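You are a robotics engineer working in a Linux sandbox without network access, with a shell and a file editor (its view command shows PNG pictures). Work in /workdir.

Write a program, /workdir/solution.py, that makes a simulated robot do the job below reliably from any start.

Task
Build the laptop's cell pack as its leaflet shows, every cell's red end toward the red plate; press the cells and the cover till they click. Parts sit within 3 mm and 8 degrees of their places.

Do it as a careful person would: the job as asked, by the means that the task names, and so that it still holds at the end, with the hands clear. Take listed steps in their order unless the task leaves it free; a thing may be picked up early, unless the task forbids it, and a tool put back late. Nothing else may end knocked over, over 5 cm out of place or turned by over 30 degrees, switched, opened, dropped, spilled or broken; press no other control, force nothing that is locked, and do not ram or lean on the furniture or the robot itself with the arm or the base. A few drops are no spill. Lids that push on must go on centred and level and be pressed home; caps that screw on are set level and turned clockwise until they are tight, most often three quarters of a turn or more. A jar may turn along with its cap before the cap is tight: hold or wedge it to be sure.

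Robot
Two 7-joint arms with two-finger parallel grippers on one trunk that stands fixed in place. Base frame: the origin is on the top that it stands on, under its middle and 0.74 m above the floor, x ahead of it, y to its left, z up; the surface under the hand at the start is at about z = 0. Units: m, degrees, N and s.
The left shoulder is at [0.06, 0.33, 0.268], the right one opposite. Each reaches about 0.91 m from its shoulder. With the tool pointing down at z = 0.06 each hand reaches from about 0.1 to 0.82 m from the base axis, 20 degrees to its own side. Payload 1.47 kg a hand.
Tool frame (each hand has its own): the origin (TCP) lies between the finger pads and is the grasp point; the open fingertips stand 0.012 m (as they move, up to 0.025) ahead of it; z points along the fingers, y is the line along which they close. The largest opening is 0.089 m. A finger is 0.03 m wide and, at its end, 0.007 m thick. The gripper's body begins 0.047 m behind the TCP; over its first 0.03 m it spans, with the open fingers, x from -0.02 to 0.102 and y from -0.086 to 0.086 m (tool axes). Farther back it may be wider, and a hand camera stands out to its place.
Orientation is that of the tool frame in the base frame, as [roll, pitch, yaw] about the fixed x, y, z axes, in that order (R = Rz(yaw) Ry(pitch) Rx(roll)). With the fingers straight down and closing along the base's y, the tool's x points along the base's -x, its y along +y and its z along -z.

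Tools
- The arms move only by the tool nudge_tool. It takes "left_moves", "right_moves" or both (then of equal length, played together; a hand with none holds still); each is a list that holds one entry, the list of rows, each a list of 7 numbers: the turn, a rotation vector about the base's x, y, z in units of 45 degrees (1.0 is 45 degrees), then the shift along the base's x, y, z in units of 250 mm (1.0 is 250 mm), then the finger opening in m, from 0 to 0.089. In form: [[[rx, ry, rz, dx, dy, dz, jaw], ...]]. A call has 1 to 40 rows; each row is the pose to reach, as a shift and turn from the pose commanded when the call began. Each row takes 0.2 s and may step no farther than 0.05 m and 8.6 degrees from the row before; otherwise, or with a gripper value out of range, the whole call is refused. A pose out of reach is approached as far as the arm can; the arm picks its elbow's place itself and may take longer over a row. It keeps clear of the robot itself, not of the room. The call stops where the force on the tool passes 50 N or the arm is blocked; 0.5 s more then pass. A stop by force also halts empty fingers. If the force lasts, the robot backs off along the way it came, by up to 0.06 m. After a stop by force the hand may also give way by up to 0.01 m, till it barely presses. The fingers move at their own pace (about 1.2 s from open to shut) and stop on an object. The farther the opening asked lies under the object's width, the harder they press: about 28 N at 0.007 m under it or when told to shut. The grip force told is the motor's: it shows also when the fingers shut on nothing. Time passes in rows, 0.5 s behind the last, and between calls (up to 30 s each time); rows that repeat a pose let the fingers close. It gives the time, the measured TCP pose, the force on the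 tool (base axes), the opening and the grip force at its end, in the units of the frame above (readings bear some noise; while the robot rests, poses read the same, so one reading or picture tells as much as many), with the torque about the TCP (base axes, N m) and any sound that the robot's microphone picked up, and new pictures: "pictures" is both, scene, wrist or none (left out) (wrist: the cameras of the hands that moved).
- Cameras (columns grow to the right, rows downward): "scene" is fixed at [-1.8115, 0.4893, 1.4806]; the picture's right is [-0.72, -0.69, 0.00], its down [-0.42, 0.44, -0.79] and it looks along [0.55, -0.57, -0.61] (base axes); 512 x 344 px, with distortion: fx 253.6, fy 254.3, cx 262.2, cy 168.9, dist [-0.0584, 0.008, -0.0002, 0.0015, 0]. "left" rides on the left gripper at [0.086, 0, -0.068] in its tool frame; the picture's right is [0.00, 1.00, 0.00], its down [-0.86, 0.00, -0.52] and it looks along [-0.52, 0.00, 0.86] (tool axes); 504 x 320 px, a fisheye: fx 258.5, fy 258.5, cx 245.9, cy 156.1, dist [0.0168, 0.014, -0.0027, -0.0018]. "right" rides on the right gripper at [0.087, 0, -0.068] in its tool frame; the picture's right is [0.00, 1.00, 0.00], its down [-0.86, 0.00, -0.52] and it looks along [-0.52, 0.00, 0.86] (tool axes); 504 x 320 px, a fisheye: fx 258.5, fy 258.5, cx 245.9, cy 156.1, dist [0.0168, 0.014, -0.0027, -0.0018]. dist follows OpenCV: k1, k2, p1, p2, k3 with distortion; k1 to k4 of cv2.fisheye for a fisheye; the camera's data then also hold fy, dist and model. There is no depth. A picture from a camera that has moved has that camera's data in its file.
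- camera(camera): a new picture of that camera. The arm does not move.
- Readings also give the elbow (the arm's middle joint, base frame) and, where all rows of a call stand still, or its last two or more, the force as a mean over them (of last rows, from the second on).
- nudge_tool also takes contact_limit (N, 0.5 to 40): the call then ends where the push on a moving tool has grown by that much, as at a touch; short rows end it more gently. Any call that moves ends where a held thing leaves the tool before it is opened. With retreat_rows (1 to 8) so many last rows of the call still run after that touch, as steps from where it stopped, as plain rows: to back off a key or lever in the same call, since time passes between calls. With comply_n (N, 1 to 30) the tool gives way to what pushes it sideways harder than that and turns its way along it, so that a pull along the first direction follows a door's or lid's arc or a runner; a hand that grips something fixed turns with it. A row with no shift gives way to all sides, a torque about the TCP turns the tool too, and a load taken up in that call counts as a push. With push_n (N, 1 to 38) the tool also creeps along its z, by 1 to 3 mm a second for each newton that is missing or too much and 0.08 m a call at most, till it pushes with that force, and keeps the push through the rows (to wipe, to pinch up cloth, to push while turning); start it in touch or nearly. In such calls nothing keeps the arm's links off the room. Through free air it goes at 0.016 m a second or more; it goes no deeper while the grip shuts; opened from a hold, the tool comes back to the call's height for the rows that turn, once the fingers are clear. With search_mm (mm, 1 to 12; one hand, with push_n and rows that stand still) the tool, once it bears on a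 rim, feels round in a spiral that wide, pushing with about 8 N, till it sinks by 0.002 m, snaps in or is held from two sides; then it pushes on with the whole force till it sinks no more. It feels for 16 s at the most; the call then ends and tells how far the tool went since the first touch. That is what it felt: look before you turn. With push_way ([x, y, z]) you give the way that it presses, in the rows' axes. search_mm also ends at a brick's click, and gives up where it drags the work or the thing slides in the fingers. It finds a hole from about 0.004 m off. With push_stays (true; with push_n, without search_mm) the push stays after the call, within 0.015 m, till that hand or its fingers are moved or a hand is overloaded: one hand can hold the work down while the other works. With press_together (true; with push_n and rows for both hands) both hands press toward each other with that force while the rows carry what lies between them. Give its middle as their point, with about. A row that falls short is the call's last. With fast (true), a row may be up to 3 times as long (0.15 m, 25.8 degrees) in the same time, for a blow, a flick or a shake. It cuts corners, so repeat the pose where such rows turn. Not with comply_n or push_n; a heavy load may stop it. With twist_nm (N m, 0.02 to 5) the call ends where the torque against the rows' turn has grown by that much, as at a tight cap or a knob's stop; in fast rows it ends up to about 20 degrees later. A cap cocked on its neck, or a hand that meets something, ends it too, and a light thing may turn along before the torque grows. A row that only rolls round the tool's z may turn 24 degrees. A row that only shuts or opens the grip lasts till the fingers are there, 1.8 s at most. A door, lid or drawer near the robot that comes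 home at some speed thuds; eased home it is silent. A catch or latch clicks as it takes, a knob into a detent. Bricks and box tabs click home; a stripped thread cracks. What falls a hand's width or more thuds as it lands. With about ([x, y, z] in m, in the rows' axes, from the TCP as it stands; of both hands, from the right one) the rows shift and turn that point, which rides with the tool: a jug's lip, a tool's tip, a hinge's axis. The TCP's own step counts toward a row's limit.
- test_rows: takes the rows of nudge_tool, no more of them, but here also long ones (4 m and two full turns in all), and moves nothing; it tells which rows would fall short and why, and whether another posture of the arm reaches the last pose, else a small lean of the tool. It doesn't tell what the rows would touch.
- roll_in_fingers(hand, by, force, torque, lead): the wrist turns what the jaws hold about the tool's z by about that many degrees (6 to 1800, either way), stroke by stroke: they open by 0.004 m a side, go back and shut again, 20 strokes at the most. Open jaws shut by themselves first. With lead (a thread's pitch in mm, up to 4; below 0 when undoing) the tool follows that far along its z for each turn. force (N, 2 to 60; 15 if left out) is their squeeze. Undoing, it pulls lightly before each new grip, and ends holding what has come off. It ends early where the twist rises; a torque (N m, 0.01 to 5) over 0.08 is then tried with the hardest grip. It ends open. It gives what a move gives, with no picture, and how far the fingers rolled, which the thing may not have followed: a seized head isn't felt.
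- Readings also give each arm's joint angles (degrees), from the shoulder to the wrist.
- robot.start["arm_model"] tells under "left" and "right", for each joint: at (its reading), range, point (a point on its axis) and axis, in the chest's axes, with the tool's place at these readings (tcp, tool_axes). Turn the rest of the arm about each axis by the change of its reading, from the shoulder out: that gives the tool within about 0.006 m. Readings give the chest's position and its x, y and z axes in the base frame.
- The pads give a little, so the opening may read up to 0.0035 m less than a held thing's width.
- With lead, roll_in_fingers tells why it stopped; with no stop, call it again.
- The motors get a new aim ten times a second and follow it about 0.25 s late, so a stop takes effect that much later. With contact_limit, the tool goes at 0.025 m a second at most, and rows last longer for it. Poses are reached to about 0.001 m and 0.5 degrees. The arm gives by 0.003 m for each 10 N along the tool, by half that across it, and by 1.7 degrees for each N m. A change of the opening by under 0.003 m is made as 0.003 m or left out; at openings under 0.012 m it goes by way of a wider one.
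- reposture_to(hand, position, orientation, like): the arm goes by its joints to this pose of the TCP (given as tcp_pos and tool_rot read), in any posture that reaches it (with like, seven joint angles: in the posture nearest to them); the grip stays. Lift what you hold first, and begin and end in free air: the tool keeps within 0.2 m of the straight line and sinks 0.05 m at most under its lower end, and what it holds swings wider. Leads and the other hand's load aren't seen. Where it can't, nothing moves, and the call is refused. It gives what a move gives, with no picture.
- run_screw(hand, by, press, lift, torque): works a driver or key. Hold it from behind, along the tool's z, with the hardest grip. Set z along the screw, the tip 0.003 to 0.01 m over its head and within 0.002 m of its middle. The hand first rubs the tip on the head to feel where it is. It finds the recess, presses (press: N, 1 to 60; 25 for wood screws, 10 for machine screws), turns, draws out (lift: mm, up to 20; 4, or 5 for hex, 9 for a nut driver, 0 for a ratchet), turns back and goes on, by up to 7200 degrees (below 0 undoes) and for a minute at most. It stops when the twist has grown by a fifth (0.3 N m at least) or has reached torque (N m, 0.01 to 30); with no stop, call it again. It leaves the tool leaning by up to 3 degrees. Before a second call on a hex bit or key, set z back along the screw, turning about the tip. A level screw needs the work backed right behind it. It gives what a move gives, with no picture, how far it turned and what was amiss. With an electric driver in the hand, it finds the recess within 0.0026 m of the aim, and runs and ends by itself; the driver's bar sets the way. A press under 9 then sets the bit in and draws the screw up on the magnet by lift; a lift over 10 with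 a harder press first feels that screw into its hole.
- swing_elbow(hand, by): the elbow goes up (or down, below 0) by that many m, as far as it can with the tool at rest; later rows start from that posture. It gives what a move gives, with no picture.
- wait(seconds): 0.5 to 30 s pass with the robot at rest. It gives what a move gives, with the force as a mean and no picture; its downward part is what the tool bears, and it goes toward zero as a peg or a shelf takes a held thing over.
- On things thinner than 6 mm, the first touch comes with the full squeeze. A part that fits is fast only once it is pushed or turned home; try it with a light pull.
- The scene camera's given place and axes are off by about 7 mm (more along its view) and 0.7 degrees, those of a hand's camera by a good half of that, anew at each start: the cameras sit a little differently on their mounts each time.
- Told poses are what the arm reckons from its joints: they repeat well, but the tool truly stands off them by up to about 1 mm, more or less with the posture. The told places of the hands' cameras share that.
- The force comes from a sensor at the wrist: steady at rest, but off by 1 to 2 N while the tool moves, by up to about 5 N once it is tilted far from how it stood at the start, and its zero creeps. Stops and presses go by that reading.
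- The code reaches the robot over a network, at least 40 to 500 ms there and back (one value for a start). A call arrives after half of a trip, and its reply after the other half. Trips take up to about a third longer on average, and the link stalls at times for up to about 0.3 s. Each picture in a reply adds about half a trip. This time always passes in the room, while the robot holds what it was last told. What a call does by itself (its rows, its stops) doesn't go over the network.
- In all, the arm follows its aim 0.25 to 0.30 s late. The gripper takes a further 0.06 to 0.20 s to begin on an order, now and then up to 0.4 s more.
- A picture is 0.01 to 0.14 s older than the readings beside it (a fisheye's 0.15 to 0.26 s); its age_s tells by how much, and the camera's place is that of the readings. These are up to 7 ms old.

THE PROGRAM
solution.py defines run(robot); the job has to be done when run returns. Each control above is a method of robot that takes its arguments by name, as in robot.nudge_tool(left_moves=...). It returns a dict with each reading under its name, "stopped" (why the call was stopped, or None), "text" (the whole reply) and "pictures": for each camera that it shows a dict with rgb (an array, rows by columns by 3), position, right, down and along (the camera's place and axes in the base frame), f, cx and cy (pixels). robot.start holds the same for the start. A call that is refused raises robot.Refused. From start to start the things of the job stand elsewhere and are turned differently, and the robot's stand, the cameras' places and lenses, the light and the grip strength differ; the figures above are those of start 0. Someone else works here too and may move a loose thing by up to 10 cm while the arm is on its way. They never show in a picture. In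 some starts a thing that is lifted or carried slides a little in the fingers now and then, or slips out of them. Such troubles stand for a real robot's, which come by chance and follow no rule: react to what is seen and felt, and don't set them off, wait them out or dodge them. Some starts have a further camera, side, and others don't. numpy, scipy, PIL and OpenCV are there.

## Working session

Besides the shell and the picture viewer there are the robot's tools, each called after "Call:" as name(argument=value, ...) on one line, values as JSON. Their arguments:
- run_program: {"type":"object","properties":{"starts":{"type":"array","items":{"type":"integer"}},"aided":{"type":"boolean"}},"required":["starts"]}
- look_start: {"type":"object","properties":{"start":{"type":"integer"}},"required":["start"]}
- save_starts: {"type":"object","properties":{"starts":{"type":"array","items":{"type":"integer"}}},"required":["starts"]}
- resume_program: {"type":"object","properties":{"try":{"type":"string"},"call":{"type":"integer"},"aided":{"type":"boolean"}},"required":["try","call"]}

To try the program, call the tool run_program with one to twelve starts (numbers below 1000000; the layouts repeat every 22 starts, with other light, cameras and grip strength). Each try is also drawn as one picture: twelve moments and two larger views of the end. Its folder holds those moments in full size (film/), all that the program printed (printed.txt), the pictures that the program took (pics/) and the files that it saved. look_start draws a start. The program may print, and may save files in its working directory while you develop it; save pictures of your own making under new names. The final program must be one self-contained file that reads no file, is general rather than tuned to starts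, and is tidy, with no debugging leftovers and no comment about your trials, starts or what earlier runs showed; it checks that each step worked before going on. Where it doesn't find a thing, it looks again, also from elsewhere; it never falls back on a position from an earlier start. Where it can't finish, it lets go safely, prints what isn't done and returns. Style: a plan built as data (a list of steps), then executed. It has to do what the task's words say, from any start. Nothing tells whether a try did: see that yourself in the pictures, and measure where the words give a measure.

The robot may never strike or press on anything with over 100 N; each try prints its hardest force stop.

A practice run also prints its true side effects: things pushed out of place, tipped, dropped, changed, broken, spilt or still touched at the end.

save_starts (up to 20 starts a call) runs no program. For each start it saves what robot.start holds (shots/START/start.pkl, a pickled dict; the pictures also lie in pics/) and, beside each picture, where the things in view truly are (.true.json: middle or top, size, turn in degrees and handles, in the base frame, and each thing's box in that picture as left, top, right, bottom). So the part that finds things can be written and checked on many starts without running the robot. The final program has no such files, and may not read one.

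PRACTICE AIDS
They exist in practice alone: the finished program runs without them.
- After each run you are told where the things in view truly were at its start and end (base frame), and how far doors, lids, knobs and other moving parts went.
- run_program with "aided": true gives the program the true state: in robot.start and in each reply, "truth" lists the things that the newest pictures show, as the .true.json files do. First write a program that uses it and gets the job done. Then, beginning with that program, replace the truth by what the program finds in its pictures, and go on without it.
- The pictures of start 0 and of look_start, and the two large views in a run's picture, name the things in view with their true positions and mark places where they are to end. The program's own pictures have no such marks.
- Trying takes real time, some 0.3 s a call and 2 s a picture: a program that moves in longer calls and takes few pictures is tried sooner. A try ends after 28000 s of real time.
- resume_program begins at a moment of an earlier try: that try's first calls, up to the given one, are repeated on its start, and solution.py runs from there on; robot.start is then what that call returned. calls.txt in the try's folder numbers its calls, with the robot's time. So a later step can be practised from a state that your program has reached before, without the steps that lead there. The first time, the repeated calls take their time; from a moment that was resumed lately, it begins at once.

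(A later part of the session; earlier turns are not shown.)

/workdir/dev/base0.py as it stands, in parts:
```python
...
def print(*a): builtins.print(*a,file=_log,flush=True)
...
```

View /workdir/tmp/m.png

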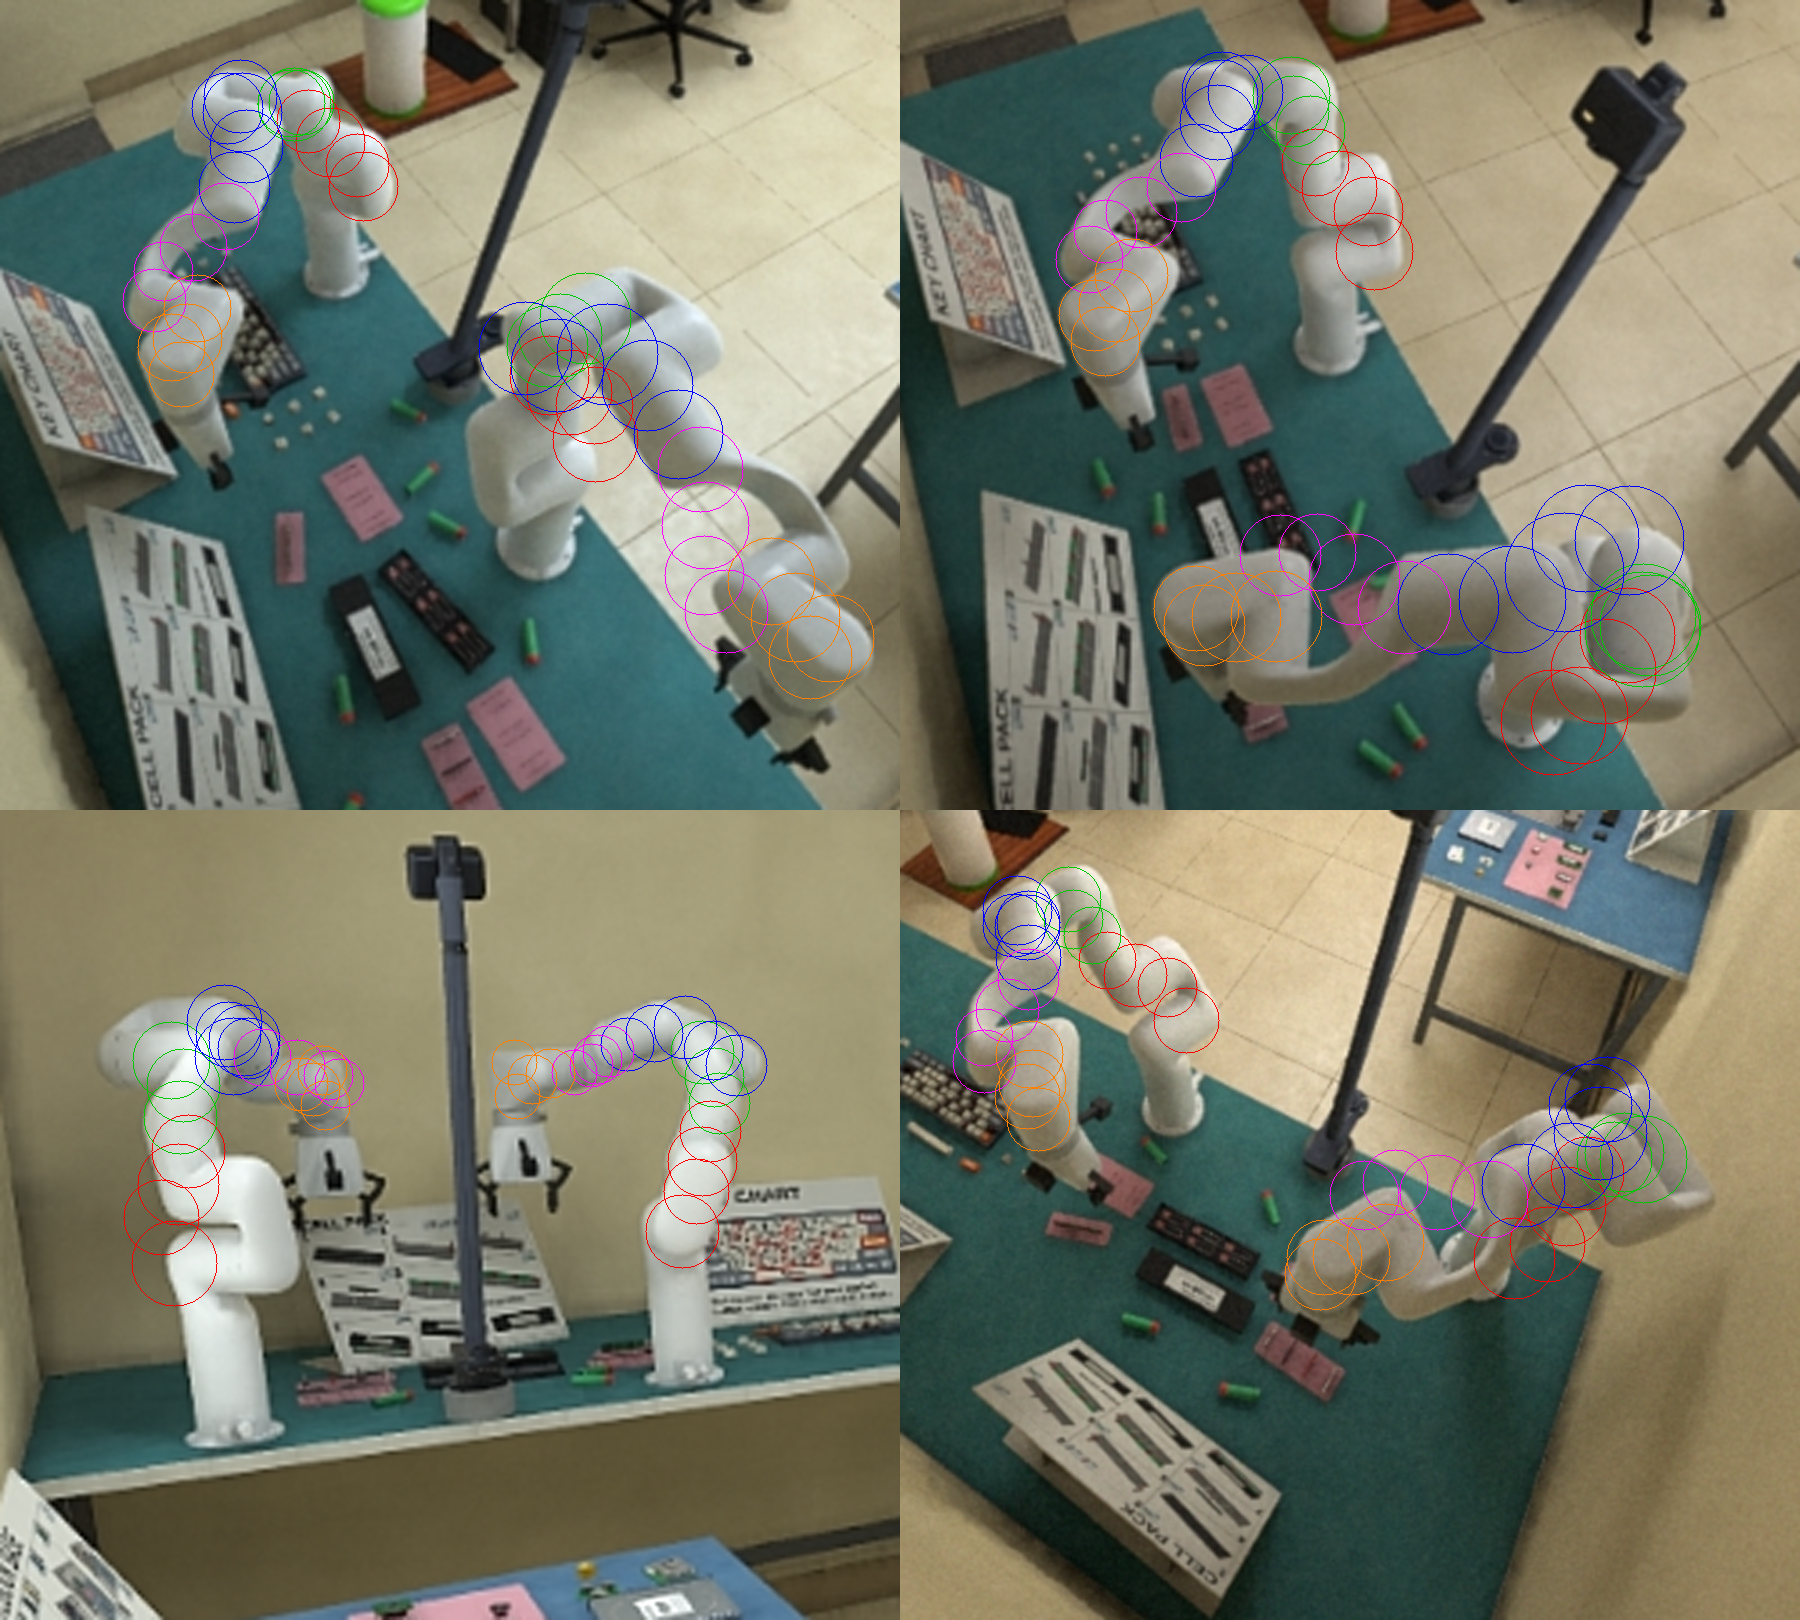

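```bash
cd /workdir && ls -la . dev tools tmp runs && cat dev/base0.py dev/kin0.py dev/base1.py dev/cam0.py
```

```text
.:
total 44
drwxr-xr-x  9 agent agent 4096 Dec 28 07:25 .
drwxr-xr-x 22 root  root  4096 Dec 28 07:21 ..
drwxr-xr-x  2 agent agent 4096 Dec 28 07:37 dev
drwxr-xr-x  2 agent agent 4096 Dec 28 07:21 pics
drwxr-xr-x 10 agent agent 4096 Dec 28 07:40 runs
drwxr-xr-x 26 agent agent 4096 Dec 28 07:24 shots
-rw-r--r--  1 agent agent 5915 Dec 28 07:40 solution.py
drwxr-xr-x  3 agent agent 4096 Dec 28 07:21 start0
drwxr-xr-x  2 agent agent 4096 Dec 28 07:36 tmp
drwxr-xr-x  2 agent agent 4096 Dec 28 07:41 tools

dev:
total 24
drwxr-xr-x 2 agent agent 4096 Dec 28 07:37 .
drwxr-xr-x 9 agent agent 4096 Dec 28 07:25 ..
-rw-r--r-- 1 agent agent 1982 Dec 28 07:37 base0.py
-rw-r--r-- 1 agent agent 1029 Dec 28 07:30 base1.py
-rw-r--r-- 1 agent agent 1475 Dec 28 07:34 cam0.py
-rw-r--r-- 1 agent agent 3218 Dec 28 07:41 kin0.py

runs:
total 40
drwxr-xr-x 10 agent agent 4096 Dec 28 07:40 .
drwxr-xr-x  9 agent agent 4096 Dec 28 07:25 ..
drwxr-xr-x  3 agent agent 4096 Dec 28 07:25 003_start1
drwxr-xr-x  4 agent agent 4096 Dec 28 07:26 004_start0
drwxr-xr-x  4 agent agent 4096 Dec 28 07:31 005_start2
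drwxr-xr-x  4 agent agent 4096 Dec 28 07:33 006_start11
drwxr-xr-x  4 agent agent 4096 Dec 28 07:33 006_start17
drwxr-xr-x  4 agent agent 4096 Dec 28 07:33 006_start19
drwxr-xr-x  4 agent agent 4096 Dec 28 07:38 007_start19
drwxr-xr-x  4 agent agent 4096 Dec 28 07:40 008_start18

tmp:
total 74164
drwxr-xr-x 2 agent agent     4096 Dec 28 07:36 .
drwxr-xr-x 9 agent agent     4096 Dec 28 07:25 ..
-rw-r--r-- 1 agent agent 35074420 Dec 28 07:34 cal.pkl
-rw-r--r-- 1 agent agent    30847 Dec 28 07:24 dump.txt
-rw-r--r-- 1 agent agent  3513570 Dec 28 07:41 m.png
-rw-r--r-- 1 agent agent  2422948 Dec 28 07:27 m2.png
-rw-r--r-- 1 agent agent 34883663 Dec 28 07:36 views.pkl

tools:
total 60
drwxr-xr-x 2 agent agent 4096 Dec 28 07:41 .
drwxr-xr-x 9 agent agent 4096 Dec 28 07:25 ..
-rw-r--r-- 1 agent agent  393 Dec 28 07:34 c0.py
-rw-r--r-- 1 agent agent 2582 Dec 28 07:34 c1.py
-rw-r--r-- 1 agent agent 1485 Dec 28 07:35 c2.py
-rw-r--r-- 1 agent agent 1263 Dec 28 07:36 c3.py
-rw-r--r-- 1 agent agent  553 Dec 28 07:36 c4.py
-rw-r--r-- 1 agent agent  599 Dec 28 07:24 dump.py
-rw-r--r-- 1 agent agent  356 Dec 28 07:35 f0.py
-rw-r--r-- 1 agent agent  753 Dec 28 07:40 g0.py
-rw-r--r-- 1 agent agent 1174 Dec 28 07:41 g1.py
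-rw-r--r-- 1 agent agent 1222 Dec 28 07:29 k0.py
-rw-r--r-- 1 agent agent  377 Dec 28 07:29 k1.py
-rw-r--r-- 1 agent agent  790 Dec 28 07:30 k2.py
-rw-r--r-- 1 agent agent  897 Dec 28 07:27 mont.py
import numpy as np, cv2, pickle, builtins
_log=open('log.txt','w')
def print(*a): builtins.print(*a,file=_log,flush=True)
from scipy.spatial.transform import Rotation as Rot
def down(yaw, pitch=0.0):
    return Rot.from_euler('z', yaw, degrees=True) * Rot.from_euler('y', -pitch, degrees=True) * Rot.from_euler('y', 180, degrees=True)
class Bot:
    def __init__(s, robot):
        s.r = robot; s.last = robot.start; s.jaw = {h: s.last[h+'_finger_gap'] for h in ('left','right')}; s.shots=[]
    def pose(s, h):
        return np.array(s.last[h+'_tcp_pos']), Rot.from_euler('xyz', s.last[h+'_tool_rot'], degrees=True)
    def move(s, h, p=None, R=None, jaw=None, step=0.045, hold=0, **kw):
        p0, R0 = s.pose(h)
        p = p0 if p is None else np.array(p, float); R = R0 if R is None else R
        if jaw is not None: s.jaw[h] = jaw
        rv = (R*R0.inv()).as_rotvec(degrees=True); d = p-p0
        n = max(1, int(np.ceil(max(np.linalg.norm(d)/step, np.linalg.norm(rv)/8))))
        rows = [[*(rv*k/n/45), *(d*k/n/.25), min(s.jaw[h],0.089)] for k in range(1, n+1)]
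        rows += [rows[-1]]*hold
        rows=[[float(v) for v in r] for r in rows]
        s.last = s.r.nudge_tool(**{h+'_moves':[rows]}, **kw)
        q,Q=s.pose(h)
        print(h,'->',np.round(p,4),'err',np.round((q-p)*1e3,1),round((Q*R.inv()).magnitude()*57.3,1),'J',s.last[h+'_joint angles'],'F',s.last[h+'_force'],'gap',s.last[h+'_finger_gap'],s.last['stopped'])
        return s.last
    def snap(s, h, tag=''):
        r = s.r.camera(camera=h)
        pic = r['pictures'][h]
        s.shots.append(dict(tag=tag,hand=h,pic=pic,tcp=s.last[h+'_tcp_pos'],rot=s.last[h+'_tool_rot'],q=s.last[h+'_joint angles'],gap=s.last[h+'_finger_gap'],keys=list(r.keys()),truth=r.get('truth')))
        return pic
    def save(s):
        pickle.dump(s.shots, open('shots.pkl','wb'))
def thing(truth, name):
    ts = truth['things'] if isinstance(truth, dict) else truth
    return [t for t in ts if name in t['name']]
import numpy as np
SIDE = {'left': 1.0, 'right': -1.0}
UPPER = np.array([0.0525, 0.0, 0.293]); FORE = np.array([-0.0775, 0.0, 0.3425]); HAND = np.array([-0.076, 0.0, 0.2468])
LIMITS = np.radians([[-175, 175], [-116, 118], [-175, 175], [-3, 181], [-175, 175], [-95, 178], [-175, 175]])
FLIP = np.diag([-1.0, -1.0, 1.0])
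def rz(a):
    c, s, o = np.cos(a), np.sin(a), np.zeros_like(a, float)
    return np.moveaxis(np.array([[c, -s, o], [s, c, o], [o, o, o + 1]]), (0, 1), (-2, -1))
def ry(a):
    c, s, o = np.cos(a), np.sin(a), np.zeros_like(a, float)
    return np.moveaxis(np.array([[c, o, s], [o, o + 1, o], [-s, o, c]]), (0, 1), (-2, -1))
def shoulder(hand): return np.array([0.06, 0.33 * SIDE[hand], 0.268])
def signs(hand): return np.array([-SIDE[hand], 1, -SIDE[hand], 1, -SIDE[hand], 1, -SIDE[hand]])
def fk(hand, q):
    q = np.asarray(q) * signs(hand)
    r3 = rz(q[..., 0]) @ ry(q[..., 1]) @ rz(q[..., 2]); r4 = r3 @ ry(q[..., 3])
    r6 = r4 @ rz(q[..., 4]) @ ry(q[..., 5])
    e = shoulder(hand) + r3 @ UPPER; w = e + r4 @ FORE
    return e, w, w + r6 @ HAND, r6 @ rz(q[..., 6]) @ FLIP
def ik(hand, p, R, step=2.0):
    q7 = np.radians(np.arange(-174, 174.1, step))
    r6 = R @ FLIP @ rz(-q7)
    d = p - r6 @ HAND - shoulder(hand)
    a, b = np.linalg.norm(UPPER), np.linalg.norm(FORE)
    out = []
    with np.errstate(invalid='ignore'):
        q4 = np.arctan2(UPPER[0], UPPER[2]) - np.arctan2(FORE[0], FORE[2]) + np.arccos(((d * d).sum(1) - a * a - b * b) / (2 * a * b))
        d4 = ry(-q4) @ UPPER + FORE
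        d6 = np.einsum('nij,ni->nj', r6, d)
        for branch in (1, -1):
            q6 = np.arctan2(-d6[:, 0], d6[:, 2]) + branch * np.arccos(d4[:, 2] / np.hypot(d6[:, 0], d6[:, 2]))
            d5 = np.einsum('nij,nj->ni', ry(q6), d6)
            q5 = np.arctan2(-d5[:, 1] / d4[:, 0], d5[:, 0] / d4[:, 0])
            r3 = r6 @ ry(-q6) @ rz(-q5) @ ry(-q4)
            for s in (1, -1):
                out.append(np.stack([np.arctan2(s * r3[:, 1, 2], s * r3[:, 0, 2]), s * np.arccos(r3[:, 2, 2]),
                                     np.arctan2(s * r3[:, 2, 1], -s * r3[:, 2, 0]), q4, q5, (q6 + np.pi) % (2 * np.pi) - np.pi, q7], 1))
    q = np.vstack(out) * signs(hand)
    return q[((q > LIMITS[:, 0]) & (q < LIMITS[:, 1])).all(1)]
LINK_BALLS = {
    2: [(0, 0.07, 0, .062), (0, 0.07, 0.07, .055), (0, 0.03, 0.12, .058), (0, 0, 0.17, .052)],
    3: [(0, 0, 0.22, .052), (0.03, 0.0, 0.26, .052), (0.0525, 0.02, 0.293, .055)],
    4: [(0, -0.065, 0, .055), (-0.04, -0.06, 0.04, .052), (-0.0775, -0.02, 0.06, .055), (-0.0775, 0, 0.11, .05), (-0.0775, 0, 0.17, .048)],
    5: [(0, 0, -0.13, .045), (0, -0.03, -0.08, .045), (0, -0.06, -0.04, .04), (0, -0.06, 0, .042)],
    6: [(0, 0, 0, .045), (-0.076, 0, -0.02, .042), (-0.076, 0, 0.04, .042), (-0.04, 0, 0.01, .045)]}
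def balls(hand, q):
    q = np.asarray(q) * signs(hand)
    r2 = rz(q[..., 0]) @ ry(q[..., 1]); r3 = r2 @ rz(q[..., 2]); r4 = r3 @ ry(q[..., 3]); r5 = r4 @ rz(q[..., 4]); r6 = r5 @ ry(q[..., 5])
    s = shoulder(hand); e = s + r3 @ UPPER; w = e + r4 @ FORE
    out=[]
    for k,o,r in ((2,s,r2),(3,s,r3),(4,e,r4),(5,w,r5),(6,w,r6)):
        for b in LINK_BALLS[k]: out.append((k,o+r@np.array(b[:3]),b[3]))
    return out
def best_q(h, p, R, q0=None, std=False):
    q = ik(h, np.array(p,float), R.as_matrix())
    if not len(q): return None
    m = np.degrees(np.minimum(q-LIMITS[:,0], LIMITS[:,1]-q).min(1)); e = fk(h,q)[0]
    sc = np.minimum(m,15)+60*e[:,2] - 3*(abs(q[:,4])>2.2) - 1.0*abs(q[:,2])
    if q0 is not None: sc -= 0.3*abs(q-np.radians(q0)).sum(1)
    return np.degrees(q[np.argmax(sc)])
def repost(b, h, p, R, like=None):
    like = best_q(h,p,R,b.last[h+'_joint angles']) if like is None else like
    if like is None: print('no ik',p); return False
    try:
        t=b.last['time_s']
        b.last = b.r.reposture_to(hand=h, position=[float(v) for v in p], orientation=[float(v) for v in R.as_euler('xyz',degrees=True)], like=[float(v) for v in like])
        print(h,'REP',np.round(p,3),np.round(like),'->',b.last[h+'_joint angles'],b.last[h+'_tcp_pos'],b.last['stopped'],'dt %.1f'%(b.last['time_s']-t))
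        return True
    except b.r.Refused as e:
        print(h,'REP refused',np.round(p,3),np.round(like),e); return False
import numpy as np, cv2, pickle
from scipy.spatial.transform import Rotation as Rot
np.set_printoptions(precision=3,suppress=True,linewidth=170)
def proj_cam(pic, X):
    r=np.hypot(X[...,0],X[...,1]); th=np.arctan2(r,X[...,2]); k=pic['dist']; t2=th*th
    s=th*(1+t2*(k[0]+t2*(k[1]+t2*(k[2]+t2*k[3]))))/np.maximum(r,1e-9)
    return np.stack([pic['cx']+pic['f']*s*X[...,0],pic['cy']+pic['fy']*s*X[...,1]],-1)
def rays_cam(pic, uv):
    x=(uv[...,0]-pic['cx'])/pic['f']; y=(uv[...,1]-pic['cy'])/pic['fy']; rd=np.maximum(np.hypot(x,y),1e-9); th=rd.copy(); k=pic['dist']
    for _ in range(8):
        t2=th*th; th=rd/(1+t2*(k[0]+t2*(k[1]+t2*(k[2]+t2*k[3]))))
    return np.stack([x/rd*np.sin(th),y/rd*np.sin(th),np.cos(th)],-1)
def told(pic):
    R=np.array([pic['right'],pic['down'],pic['along']]).T
    return np.array(pic['position']),Rot.from_matrix(R).as_matrix()
def proj(pic,pose,P): return proj_cam(pic,(P-pose[0])@pose[1])
def sample(img,uv): return cv2.remap(img,uv[...,0].astype(np.float32),uv[...,1].astype(np.float32),cv2.INTER_CUBIC)
def Rz(d): return Rot.from_euler('z',d,degrees=True).as_matrix()
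def ortho(pic,pose,c,yaw,z,w,h,res,img=None):
    xs=np.arange(-w/2,w/2+1e-9,res); ys=np.arange(h/2,-h/2-1e-9,-res); X,Y=np.meshgrid(xs,ys)
    P=np.stack([X,Y,0*X+z],-1)@Rz(yaw).T+[c[0],c[1],0]
    return sample(pic['rgb'] if img is None else img,proj(pic,pose,P))
def save(f,rgb,g=.6): cv2.imwrite(f,(255*(np.clip(rgb[...,::-1]/255.,0,1))**g).astype(np.uint8))
```

```bash
cd /workdir && cat tmp/dump.txt | head -150; nproc; free -g; python3 -c "import numpy, scipy, cv2, PIL; print(numpy.__version__, scipy.__version__, cv2.__version__, PIL.__version__)"
```

```text
== 0 [0.3415, 0.1916, 0.3431] [0.448, -0.1166, 0.2675] ['scene', 'right', 'left']
    battery cover [0.359, 0.026, 0.01] [0.218, 0.058, 0.02] -87.0 0 
    battery leaflet [0.633, 0.036, 0.133] [0.42, 0.193, 0.265] -87.0 0 
    black contact plate [0.363, 0.212, 0.014] [0.003, 0.047, 0.018] -90.0 0 
    green guard board [0.327, -0.215, 0.014] [0.096, 0.002, 0.018] -58.0 0 
    green lithium cell [0.091, -0.215, 0.009] [0.065, 0.018, 0.018] -35.0 68 
    green lithium cell [0.119, -0.254, 0.009] [0.065, 0.018, 0.018] 2.0 87 
    green lithium cell [0.151, 0.108, 0.009] [0.065, 0.018, 0.018] 179.0 0 
    green lithium cell [0.453, 0.134, 0.009] [0.065, 0.018, 0.018] -39.0 0 
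    green lithium cell [0.466, -0.062, 0.009] [0.065, 0.018, 0.018] -98.0 0 
    green lithium cell [0.536, 0.34, 0.009] [0.065, 0.018, 0.018] -125.0 0 
    lower battery shell [0.269, 0.011, 0.006] [0.218, 0.058, 0.012] -93.0 0 
    pink board rack [0.327, -0.215, 0.006] [0.12, 0.044, 0.011] -58.0 0 
    pink plate rack [0.363, 0.232, 0.006] [0.15, 0.06, 0.011] -90.0 0 
    red contact plate [0.363, 0.252, 0.014] [0.003, 0.047, 0.018] -90.0 0 
    white contact plate [0.363, 0.172, 0.014] [0.003, 0.047, 0.018] -90.0 0 
    white contact plate [0.363, 0.292, 0.014] [0.003, 0.047, 0.018] -90.0 0 
== 1 [0.418, 0.1988, 0.2462] [0.3751, -0.1123, 0.3171] ['scene', 'right', 'left', 'side']
    battery cover [0.449, 0.079, 0.01] [0.218, 0.058, 0.02] -90.0 0 
    black contact plate [0.36, 0.18, 0.014] [0.003, 0.047, 0.018] -97.0 0 
    green guard board [0.349, -0.245, 0.014] [0.096, 0.002, 0.018] -78.0 0 
    green lithium cell [0.157, -0.013, 0.009] [0.065, 0.018, 0.018] -117.0 0 
    green lithium cell [0.191, -0.291, 0.012] [0.065, 0.018, 0.018] -49.0 5 
    green lithium cell [0.227, 0.359, 0.009] [0.065, 0.018, 0.018] 107.0 0 
    green lithium cell [0.435, -0.134, 0.009] [0.065, 0.018, 0.018] -164.0 0 
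    green lithium cell [0.437, -0.231, 0.009] [0.065, 0.018, 0.018] 29.0 0 
    green lithium cell [0.515, 0.198, 0.009] [0.065, 0.018, 0.018] 109.0 0 
    lower battery shell [0.275, -0.031, 0.006] [0.218, 0.058, 0.012] -97.0 0 
    pink board rack [0.349, -0.245, 0.006] [0.12, 0.044, 0.011] -78.0 0 
    pink cell rest [0.258, 0.2, 0.004] [0.14, 0.08, 0.008] -90.0 0 
    pink plate rack [0.363, 0.2, 0.006] [0.15, 0.06, 0.011] -97.0 0 
    red contact plate [0.365, 0.22, 0.014] [0.003, 0.047, 0.018] -97.0 0 
    white contact plate [0.355, 0.14, 0.014] [0.003, 0.047, 0.018] -97.0 0 
    white contact plate [0.37, 0.259, 0.014] [0.003, 0.047, 0.018] -97.0 0 
== 2 [0.3896, 0.5313, 0.3275] [0.4631, 0.0098, 0.33] ['scene', 'right', 'left', 'side']
    battery cover [0.466, 0.07, 0.01] [0.218, 0.058, 0.02] -94.0 0 
    black contact plate [0.358, 0.498, 0.014] [0.003, 0.047, 0.018] -87.0 0 
    green guard board [0.354, 0.102, 0.014] [0.096, 0.002, 0.018] -98.0 0 
    green lithium cell [0.143, 0.151, 0.009] [0.065, 0.018, 0.018] -124.0 0 
    green lithium cell [0.17, 0.54, 0.009] [0.065, 0.018, 0.018] -18.0 0 
    green lithium cell [0.226, 0.229, 0.009] [0.065, 0.018, 0.018] -5.0 37 
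    green lithium cell [0.337, 0.224, 0.009] [0.065, 0.018, 0.018] 17.0 0 
    green lithium cell [0.457, 0.525, 0.009] [0.065, 0.018, 0.018] -18.0 0 
    green lithium cell [0.481, 0.331, 0.009] [0.065, 0.018, 0.018] -65.0 0 
    lower battery shell [0.213, 0.35, 0.006] [0.218, 0.058, 0.012] -98.0 0 
    pink board rack [0.354, 0.102, 0.006] [0.12, 0.044, 0.011] -98.0 0 
    pink cell rest [0.258, 0.55, 0.004] [0.14, 0.08, 0.008] -90.0 0 
    pink plate rack [0.357, 0.518, 0.006] [0.15, 0.06, 0.011] -87.0 0 
    red contact plate [0.356, 0.538, 0.014] [0.003, 0.047, 0.018] -87.0 0 
    white contact plate [0.354, 0.578, 0.014] [0.003, 0.047, 0.018] -87.0 0 
    white contact plate [0.36, 0.458, 0.014] [0.003, 0.047, 0.018] -87.0 0 
== 3 [0.4162, 0.3754, 0.3228] [0.5116, -0.0586, 0.342] ['scene', 'right', 'left']
    battery cover [0.311, 0.039, 0.01] [0.218, 0.058, 0.02] -88.0 0 
    battery leaflet [0.612, -0.089, 0.133] [0.42, 0.193, 0.265] -94.0 0 
    black contact plate [0.373, 0.241, 0.014] [0.003, 0.047, 0.018] -71.0 0 
    green guard board [0.427, -0.135, 0.014] [0.096, 0.002, 0.018] -90.0 0 
    green lithium cell [0.154, -0.186, 0.009] [0.065, 0.018, 0.018] 16.0 0 
    green lithium cell [0.232, 0.372, 0.009] [0.065, 0.018, 0.018] -26.0 0 
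    green lithium cell [0.35, -0.202, 0.009] [0.065, 0.018, 0.018] -20.0 0 
    green lithium cell [0.421, -0.312, 0.009] [0.065, 0.018, 0.018] -95.0 0 
    green lithium cell [0.436, 0.004, 0.009] [0.065, 0.018, 0.018] -153.0 0 
    green lithium cell [0.493, 0.265, 0.009] [0.065, 0.018, 0.018] 88.0 0 
    lower battery shell [0.164, 0.032, 0.006] [0.218, 0.058, 0.012] -114.0 0 
    pink board rack [0.427, -0.135, 0.006] [0.12, 0.044, 0.011] -90.0 0 
    pink plate rack [0.367, 0.26, 0.006] [0.15, 0.06, 0.011] -71.0 0 
    red contact plate [0.361, 0.279, 0.014] [0.003, 0.047, 0.018] -71.0 0 
    white contact plate [0.348, 0.317, 0.014] [0.003, 0.047, 0.018] -71.0 0 
    white contact plate [0.386, 0.203, 0.014] [0.003, 0.047, 0.018] -71.0 0 
== 4 [0.0686, 0.7302, 0.2906] [0.4608, 0.0408, 0.2418] ['scene', 'right', 'left', 'side']
    battery cover [0.366, 0.332, 0.01] [0.218, 0.058, 0.02] -96.0 0 
    battery leaflet [0.624, 0.249, 0.133] [0.42, 0.193, 0.265] -101.0 0 
    black contact plate [0.356, 0.544, 0.014] [0.003, 0.047, 0.018] -96.0 0 
    green guard board [0.401, 0.124, 0.014] [0.096, 0.002, 0.018] -117.0 0 
    green lithium cell [0.106, 0.013, 0.009] [0.065, 0.018, 0.018] 119.0 0 
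    green lithium cell [0.156, 0.136, 0.009] [0.065, 0.018, 0.018] -167.0 0 
    green lithium cell [0.163, 0.457, 0.009] [0.065, 0.018, 0.018] 62.0 0 
    green lithium cell [0.166, 0.23, 0.009] [0.065, 0.018, 0.018] 117.0 0 
    green lithium cell [0.444, 0.378, 0.009] [0.065, 0.018, 0.018] 71.0 0 
    green lithium cell [0.521, 0.517, 0.009] [0.065, 0.018, 0.018] -151.0 0 
    letter y keycap [0.326, -0.052, 0.006] [0.018, 0.018, 0.011] 80.0 0 
    lower battery shell [0.257, 0.334, 0.006] [0.218, 0.058, 0.012] -81.0 0 
    pink board rack [0.401, 0.124, 0.006] [0.12, 0.044, 0.011] -117.0 0 
    red contact plate [0.36, 0.584, 0.014] [0.003, 0.047, 0.018] -96.0 0 
    white contact plate [0.352, 0.505, 0.014] [0.003, 0.047, 0.018] -96.0 0 
    white contact plate [0.364, 0.624, 0.014] [0.003, 0.047, 0.018] -96.0 0 
== 5 [0.4249, 0.1827, 0.2355] [0.3602, -0.1534, 0.3275] ['scene', 'right', 'left']
    battery cover [0.438, -0.083, 0.01] [0.218, 0.058, 0.02] -112.0 0 
    black contact plate [0.407, 0.144, 0.014] [0.003, 0.047, 0.018] -81.0 0 
    green guard board [0.362, -0.296, 0.014] [0.096, 0.002, 0.018] -95.0 0 
    green lithium cell [0.055, 0.165, 0.009] [0.065, 0.018, 0.018] 57.0 0 
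    green lithium cell [0.162, 0.201, 0.009] [0.065, 0.018, 0.018] -51.0 0 
    green lithium cell [0.19, -0.022, 0.009] [0.065, 0.018, 0.018] -178.0 0 
    green lithium cell [0.21, -0.367, 0.012] [0.065, 0.018, 0.018] 157.0 11 
    green lithium cell [0.362, 0.071, 0.009] [0.065, 0.018, 0.018] -116.0 124 
    green lithium cell [0.466, -0.306, 0.009] [0.065, 0.018, 0.018] 137.0 0 
    lower battery shell [0.303, -0.094, 0.006] [0.218, 0.058, 0.012] -97.0 0 
    pink board rack [0.362, -0.296, 0.006] [0.12, 0.044, 0.011] -95.0 0 
    pink cell rest [0.258, 0.15, 0.004] [0.14, 0.08, 0.008] -90.0 0 
    pink plate rack [0.403, 0.164, 0.006] [0.15, 0.06, 0.011] -81.0 0 
    red contact plate [0.4, 0.183, 0.014] [0.003, 0.047, 0.018] -81.0 0 
    white contact plate [0.393, 0.223, 0.014] [0.003, 0.047, 0.018] -81.0 0 
    white contact plate [0.413, 0.104, 0.014] [0.003, 0.047, 0.018] -81.0 0 
== 6 [0.0693, 0.7304, 0.235] [0.5505, 0.0079, 0.2472] ['scene', 'right', 'left']
    battery cover [0.331, 0.33, 0.01] [0.218, 0.058, 0.02] -74.0 0 
    black contact plate [0.367, 0.559, 0.014] [0.003, 0.047, 0.018] -112.0 0 
    enter keycap [0.369, -0.163, 0.006] [0.042, 0.018, 0.011] -84.0 0 
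    green guard board [0.38, 0.072, 0.014] [0.096, 0.002, 0.018] -89.0 0 
    green lithium cell [0.139, 0.526, 0.014] [0.065, 0.018, 0.018] -26.0 1 
    green lithium cell [0.162, 0.003, 0.009] [0.065, 0.018, 0.018] -56.0 0 
    green lithium cell [0.169, 0.158, 0.009] [0.065, 0.018, 0.018] -116.0 0 
    green lithium cell [0.219, 0.705, 0.009] [0.065, 0.018, 0.018] -104.0 0 
    green lithium cell [0.41, 0.172, 0.009] [0.065, 0.018, 0.018] -11.0 0 
    green lithium cell [0.446, 0.415, 0.009] [0.065, 0.018, 0.018] -168.0 0 
    letter y keycap [0.326, -0.052, 0.006] [0.018, 0.018, 0.011] 80.0 0 
    lower battery shell [0.197, 0.356, 0.006] [0.218, 0.058, 0.012] -100.0 0 
    pink board rack [0.38, 0.072, 0.006] [0.12, 0.044, 0.011] -89.0 0 
    pink cell rest [0.161, 0.571, 0.004] [0.14, 0.08, 0.008] -116.0 0 
    red contact plate [0.382, 0.596, 0.014] [0.003, 0.047, 0.018] -112.0 0 
    white contact plate [0.397, 0.633, 0.014] [0.003, 0.047, 0.018] -112.0 0 
== 7 [0.3705, 0.1271, 0.3326] [0.4174, -0.2001, 0.315] ['scene', 'right', 'left']
    battery cover [0.437, -0.041, 0.01] [0.218, 0.058, 0.02] 89.0 0 
    battery leaflet [0.618, -0.088, 0.133] [0.42, 0.193, 0.265] -97.0 0 
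    black contact plate [0.353, 0.15, 0.014] [0.003, 0.047, 0.018] -87.0 0 
    green guard board [0.42, -0.252, 0.014] [0.096, 0.002, 0.018] -102.0 0 
    green lithium cell [0.091, -0.045, 0.009] [0.065, 0.018, 0.018] -140.0 0 
    green lithium cell [0.148, -0.244, 0.009] [0.065, 0.018, 0.018] 94.0 0 
    green lithium cell [0.149, 0.232, 0.009] [0.065, 0.018, 0.018] -88.0 0 
    green lithium cell [0.163, -0.135, 0.009] [0.065, 0.018, 0.018] -64.0 0 
    green lithium cell [0.411, -0.378, 0.009] [0.065, 0.018, 0.018] -29.0 0 
    green lithium cell [0.438, 0.219, 0.009] [0.065, 0.018, 0.018] 99.0 0 
    lower battery shell [0.292, -0.088, 0.006] [0.218, 0.058, 0.012] -62.0 0 
    pink board rack [0.42, -0.252, 0.006] [0.12, 0.044, 0.011] -102.0 0 
    pink plate rack [0.351, 0.17, 0.006] [0.15, 0.06, 0.011] -87.0 0 
    red contact plate [0.35, 0.19, 0.014] [0.003, 0.047, 0.018] -87.0 0 
    white contact plate [0.348, 0.23, 0.014] [0.003, 0.047, 0.018] -87.0 0 
    white contact plate [0.355, 0.11, 0.014] [0.003, 0.047, 0.018] -87.0 0 
== 8 [0.3625, 0.5281, 0.313] [0.4611, 0.0385, 0.2402] ['scene', 'right', 'left', 'side']
    battery cover [0.355, 0.33, 0.01] [0.218, 0.058, 0.02] -88.0 0 
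    black contact plate [0.386, 0.515, 0.014] [0.003, 0.047, 0.018] -97.0 0 
    green guard board [0.351, 0.112, 0.014] [0.096, 0.002, 0.018] -92.0 0 
    green lithium cell [0.09, 0.032, 0.009] [0.065, 0.018, 0.018] 123.0 0 
    green lithium cell [0.179, 0.714, 0.009] [0.065, 0.018, 0.018] 97.0 0 
    green lithium cell [0.187, 0.379, 0.009] [0.065, 0.018, 0.018] 92.0 0 
    green lithium cell [0.402, 0.725, 0.009] [0.065, 0.018, 0.018] 75.0 0 
    green lithium cell [0.439, 0.226, 0.009] [0.065, 0.018, 0.018] 136.0 0 
    green lithium cell [0.537, 0.182, 0.009] [0.065, 0.018, 0.018] 6.0 0 
    letter c keycap [0.322, -0.106, 0.006] [0.018, 0.018, 0.011] -96.0 0 
    letter y keycap [0.326, -0.052, 0.006] [0.018, 0.018, 0.011] 80.0 0 
    lower battery shell [0.269, 0.316, 0.006] [0.218, 0.058, 0.012] -86.0 0 
    pink board rack [0.351, 0.112, 0.006] [0.12, 0.044, 0.011] -92.0 0 
2
               total        used        free      shared  buff/cache   available
Mem:               3           0           3           0           0           3
Swap:              0           0           0
2.3.5 1.16.1 4.12.0 12.3.0
```

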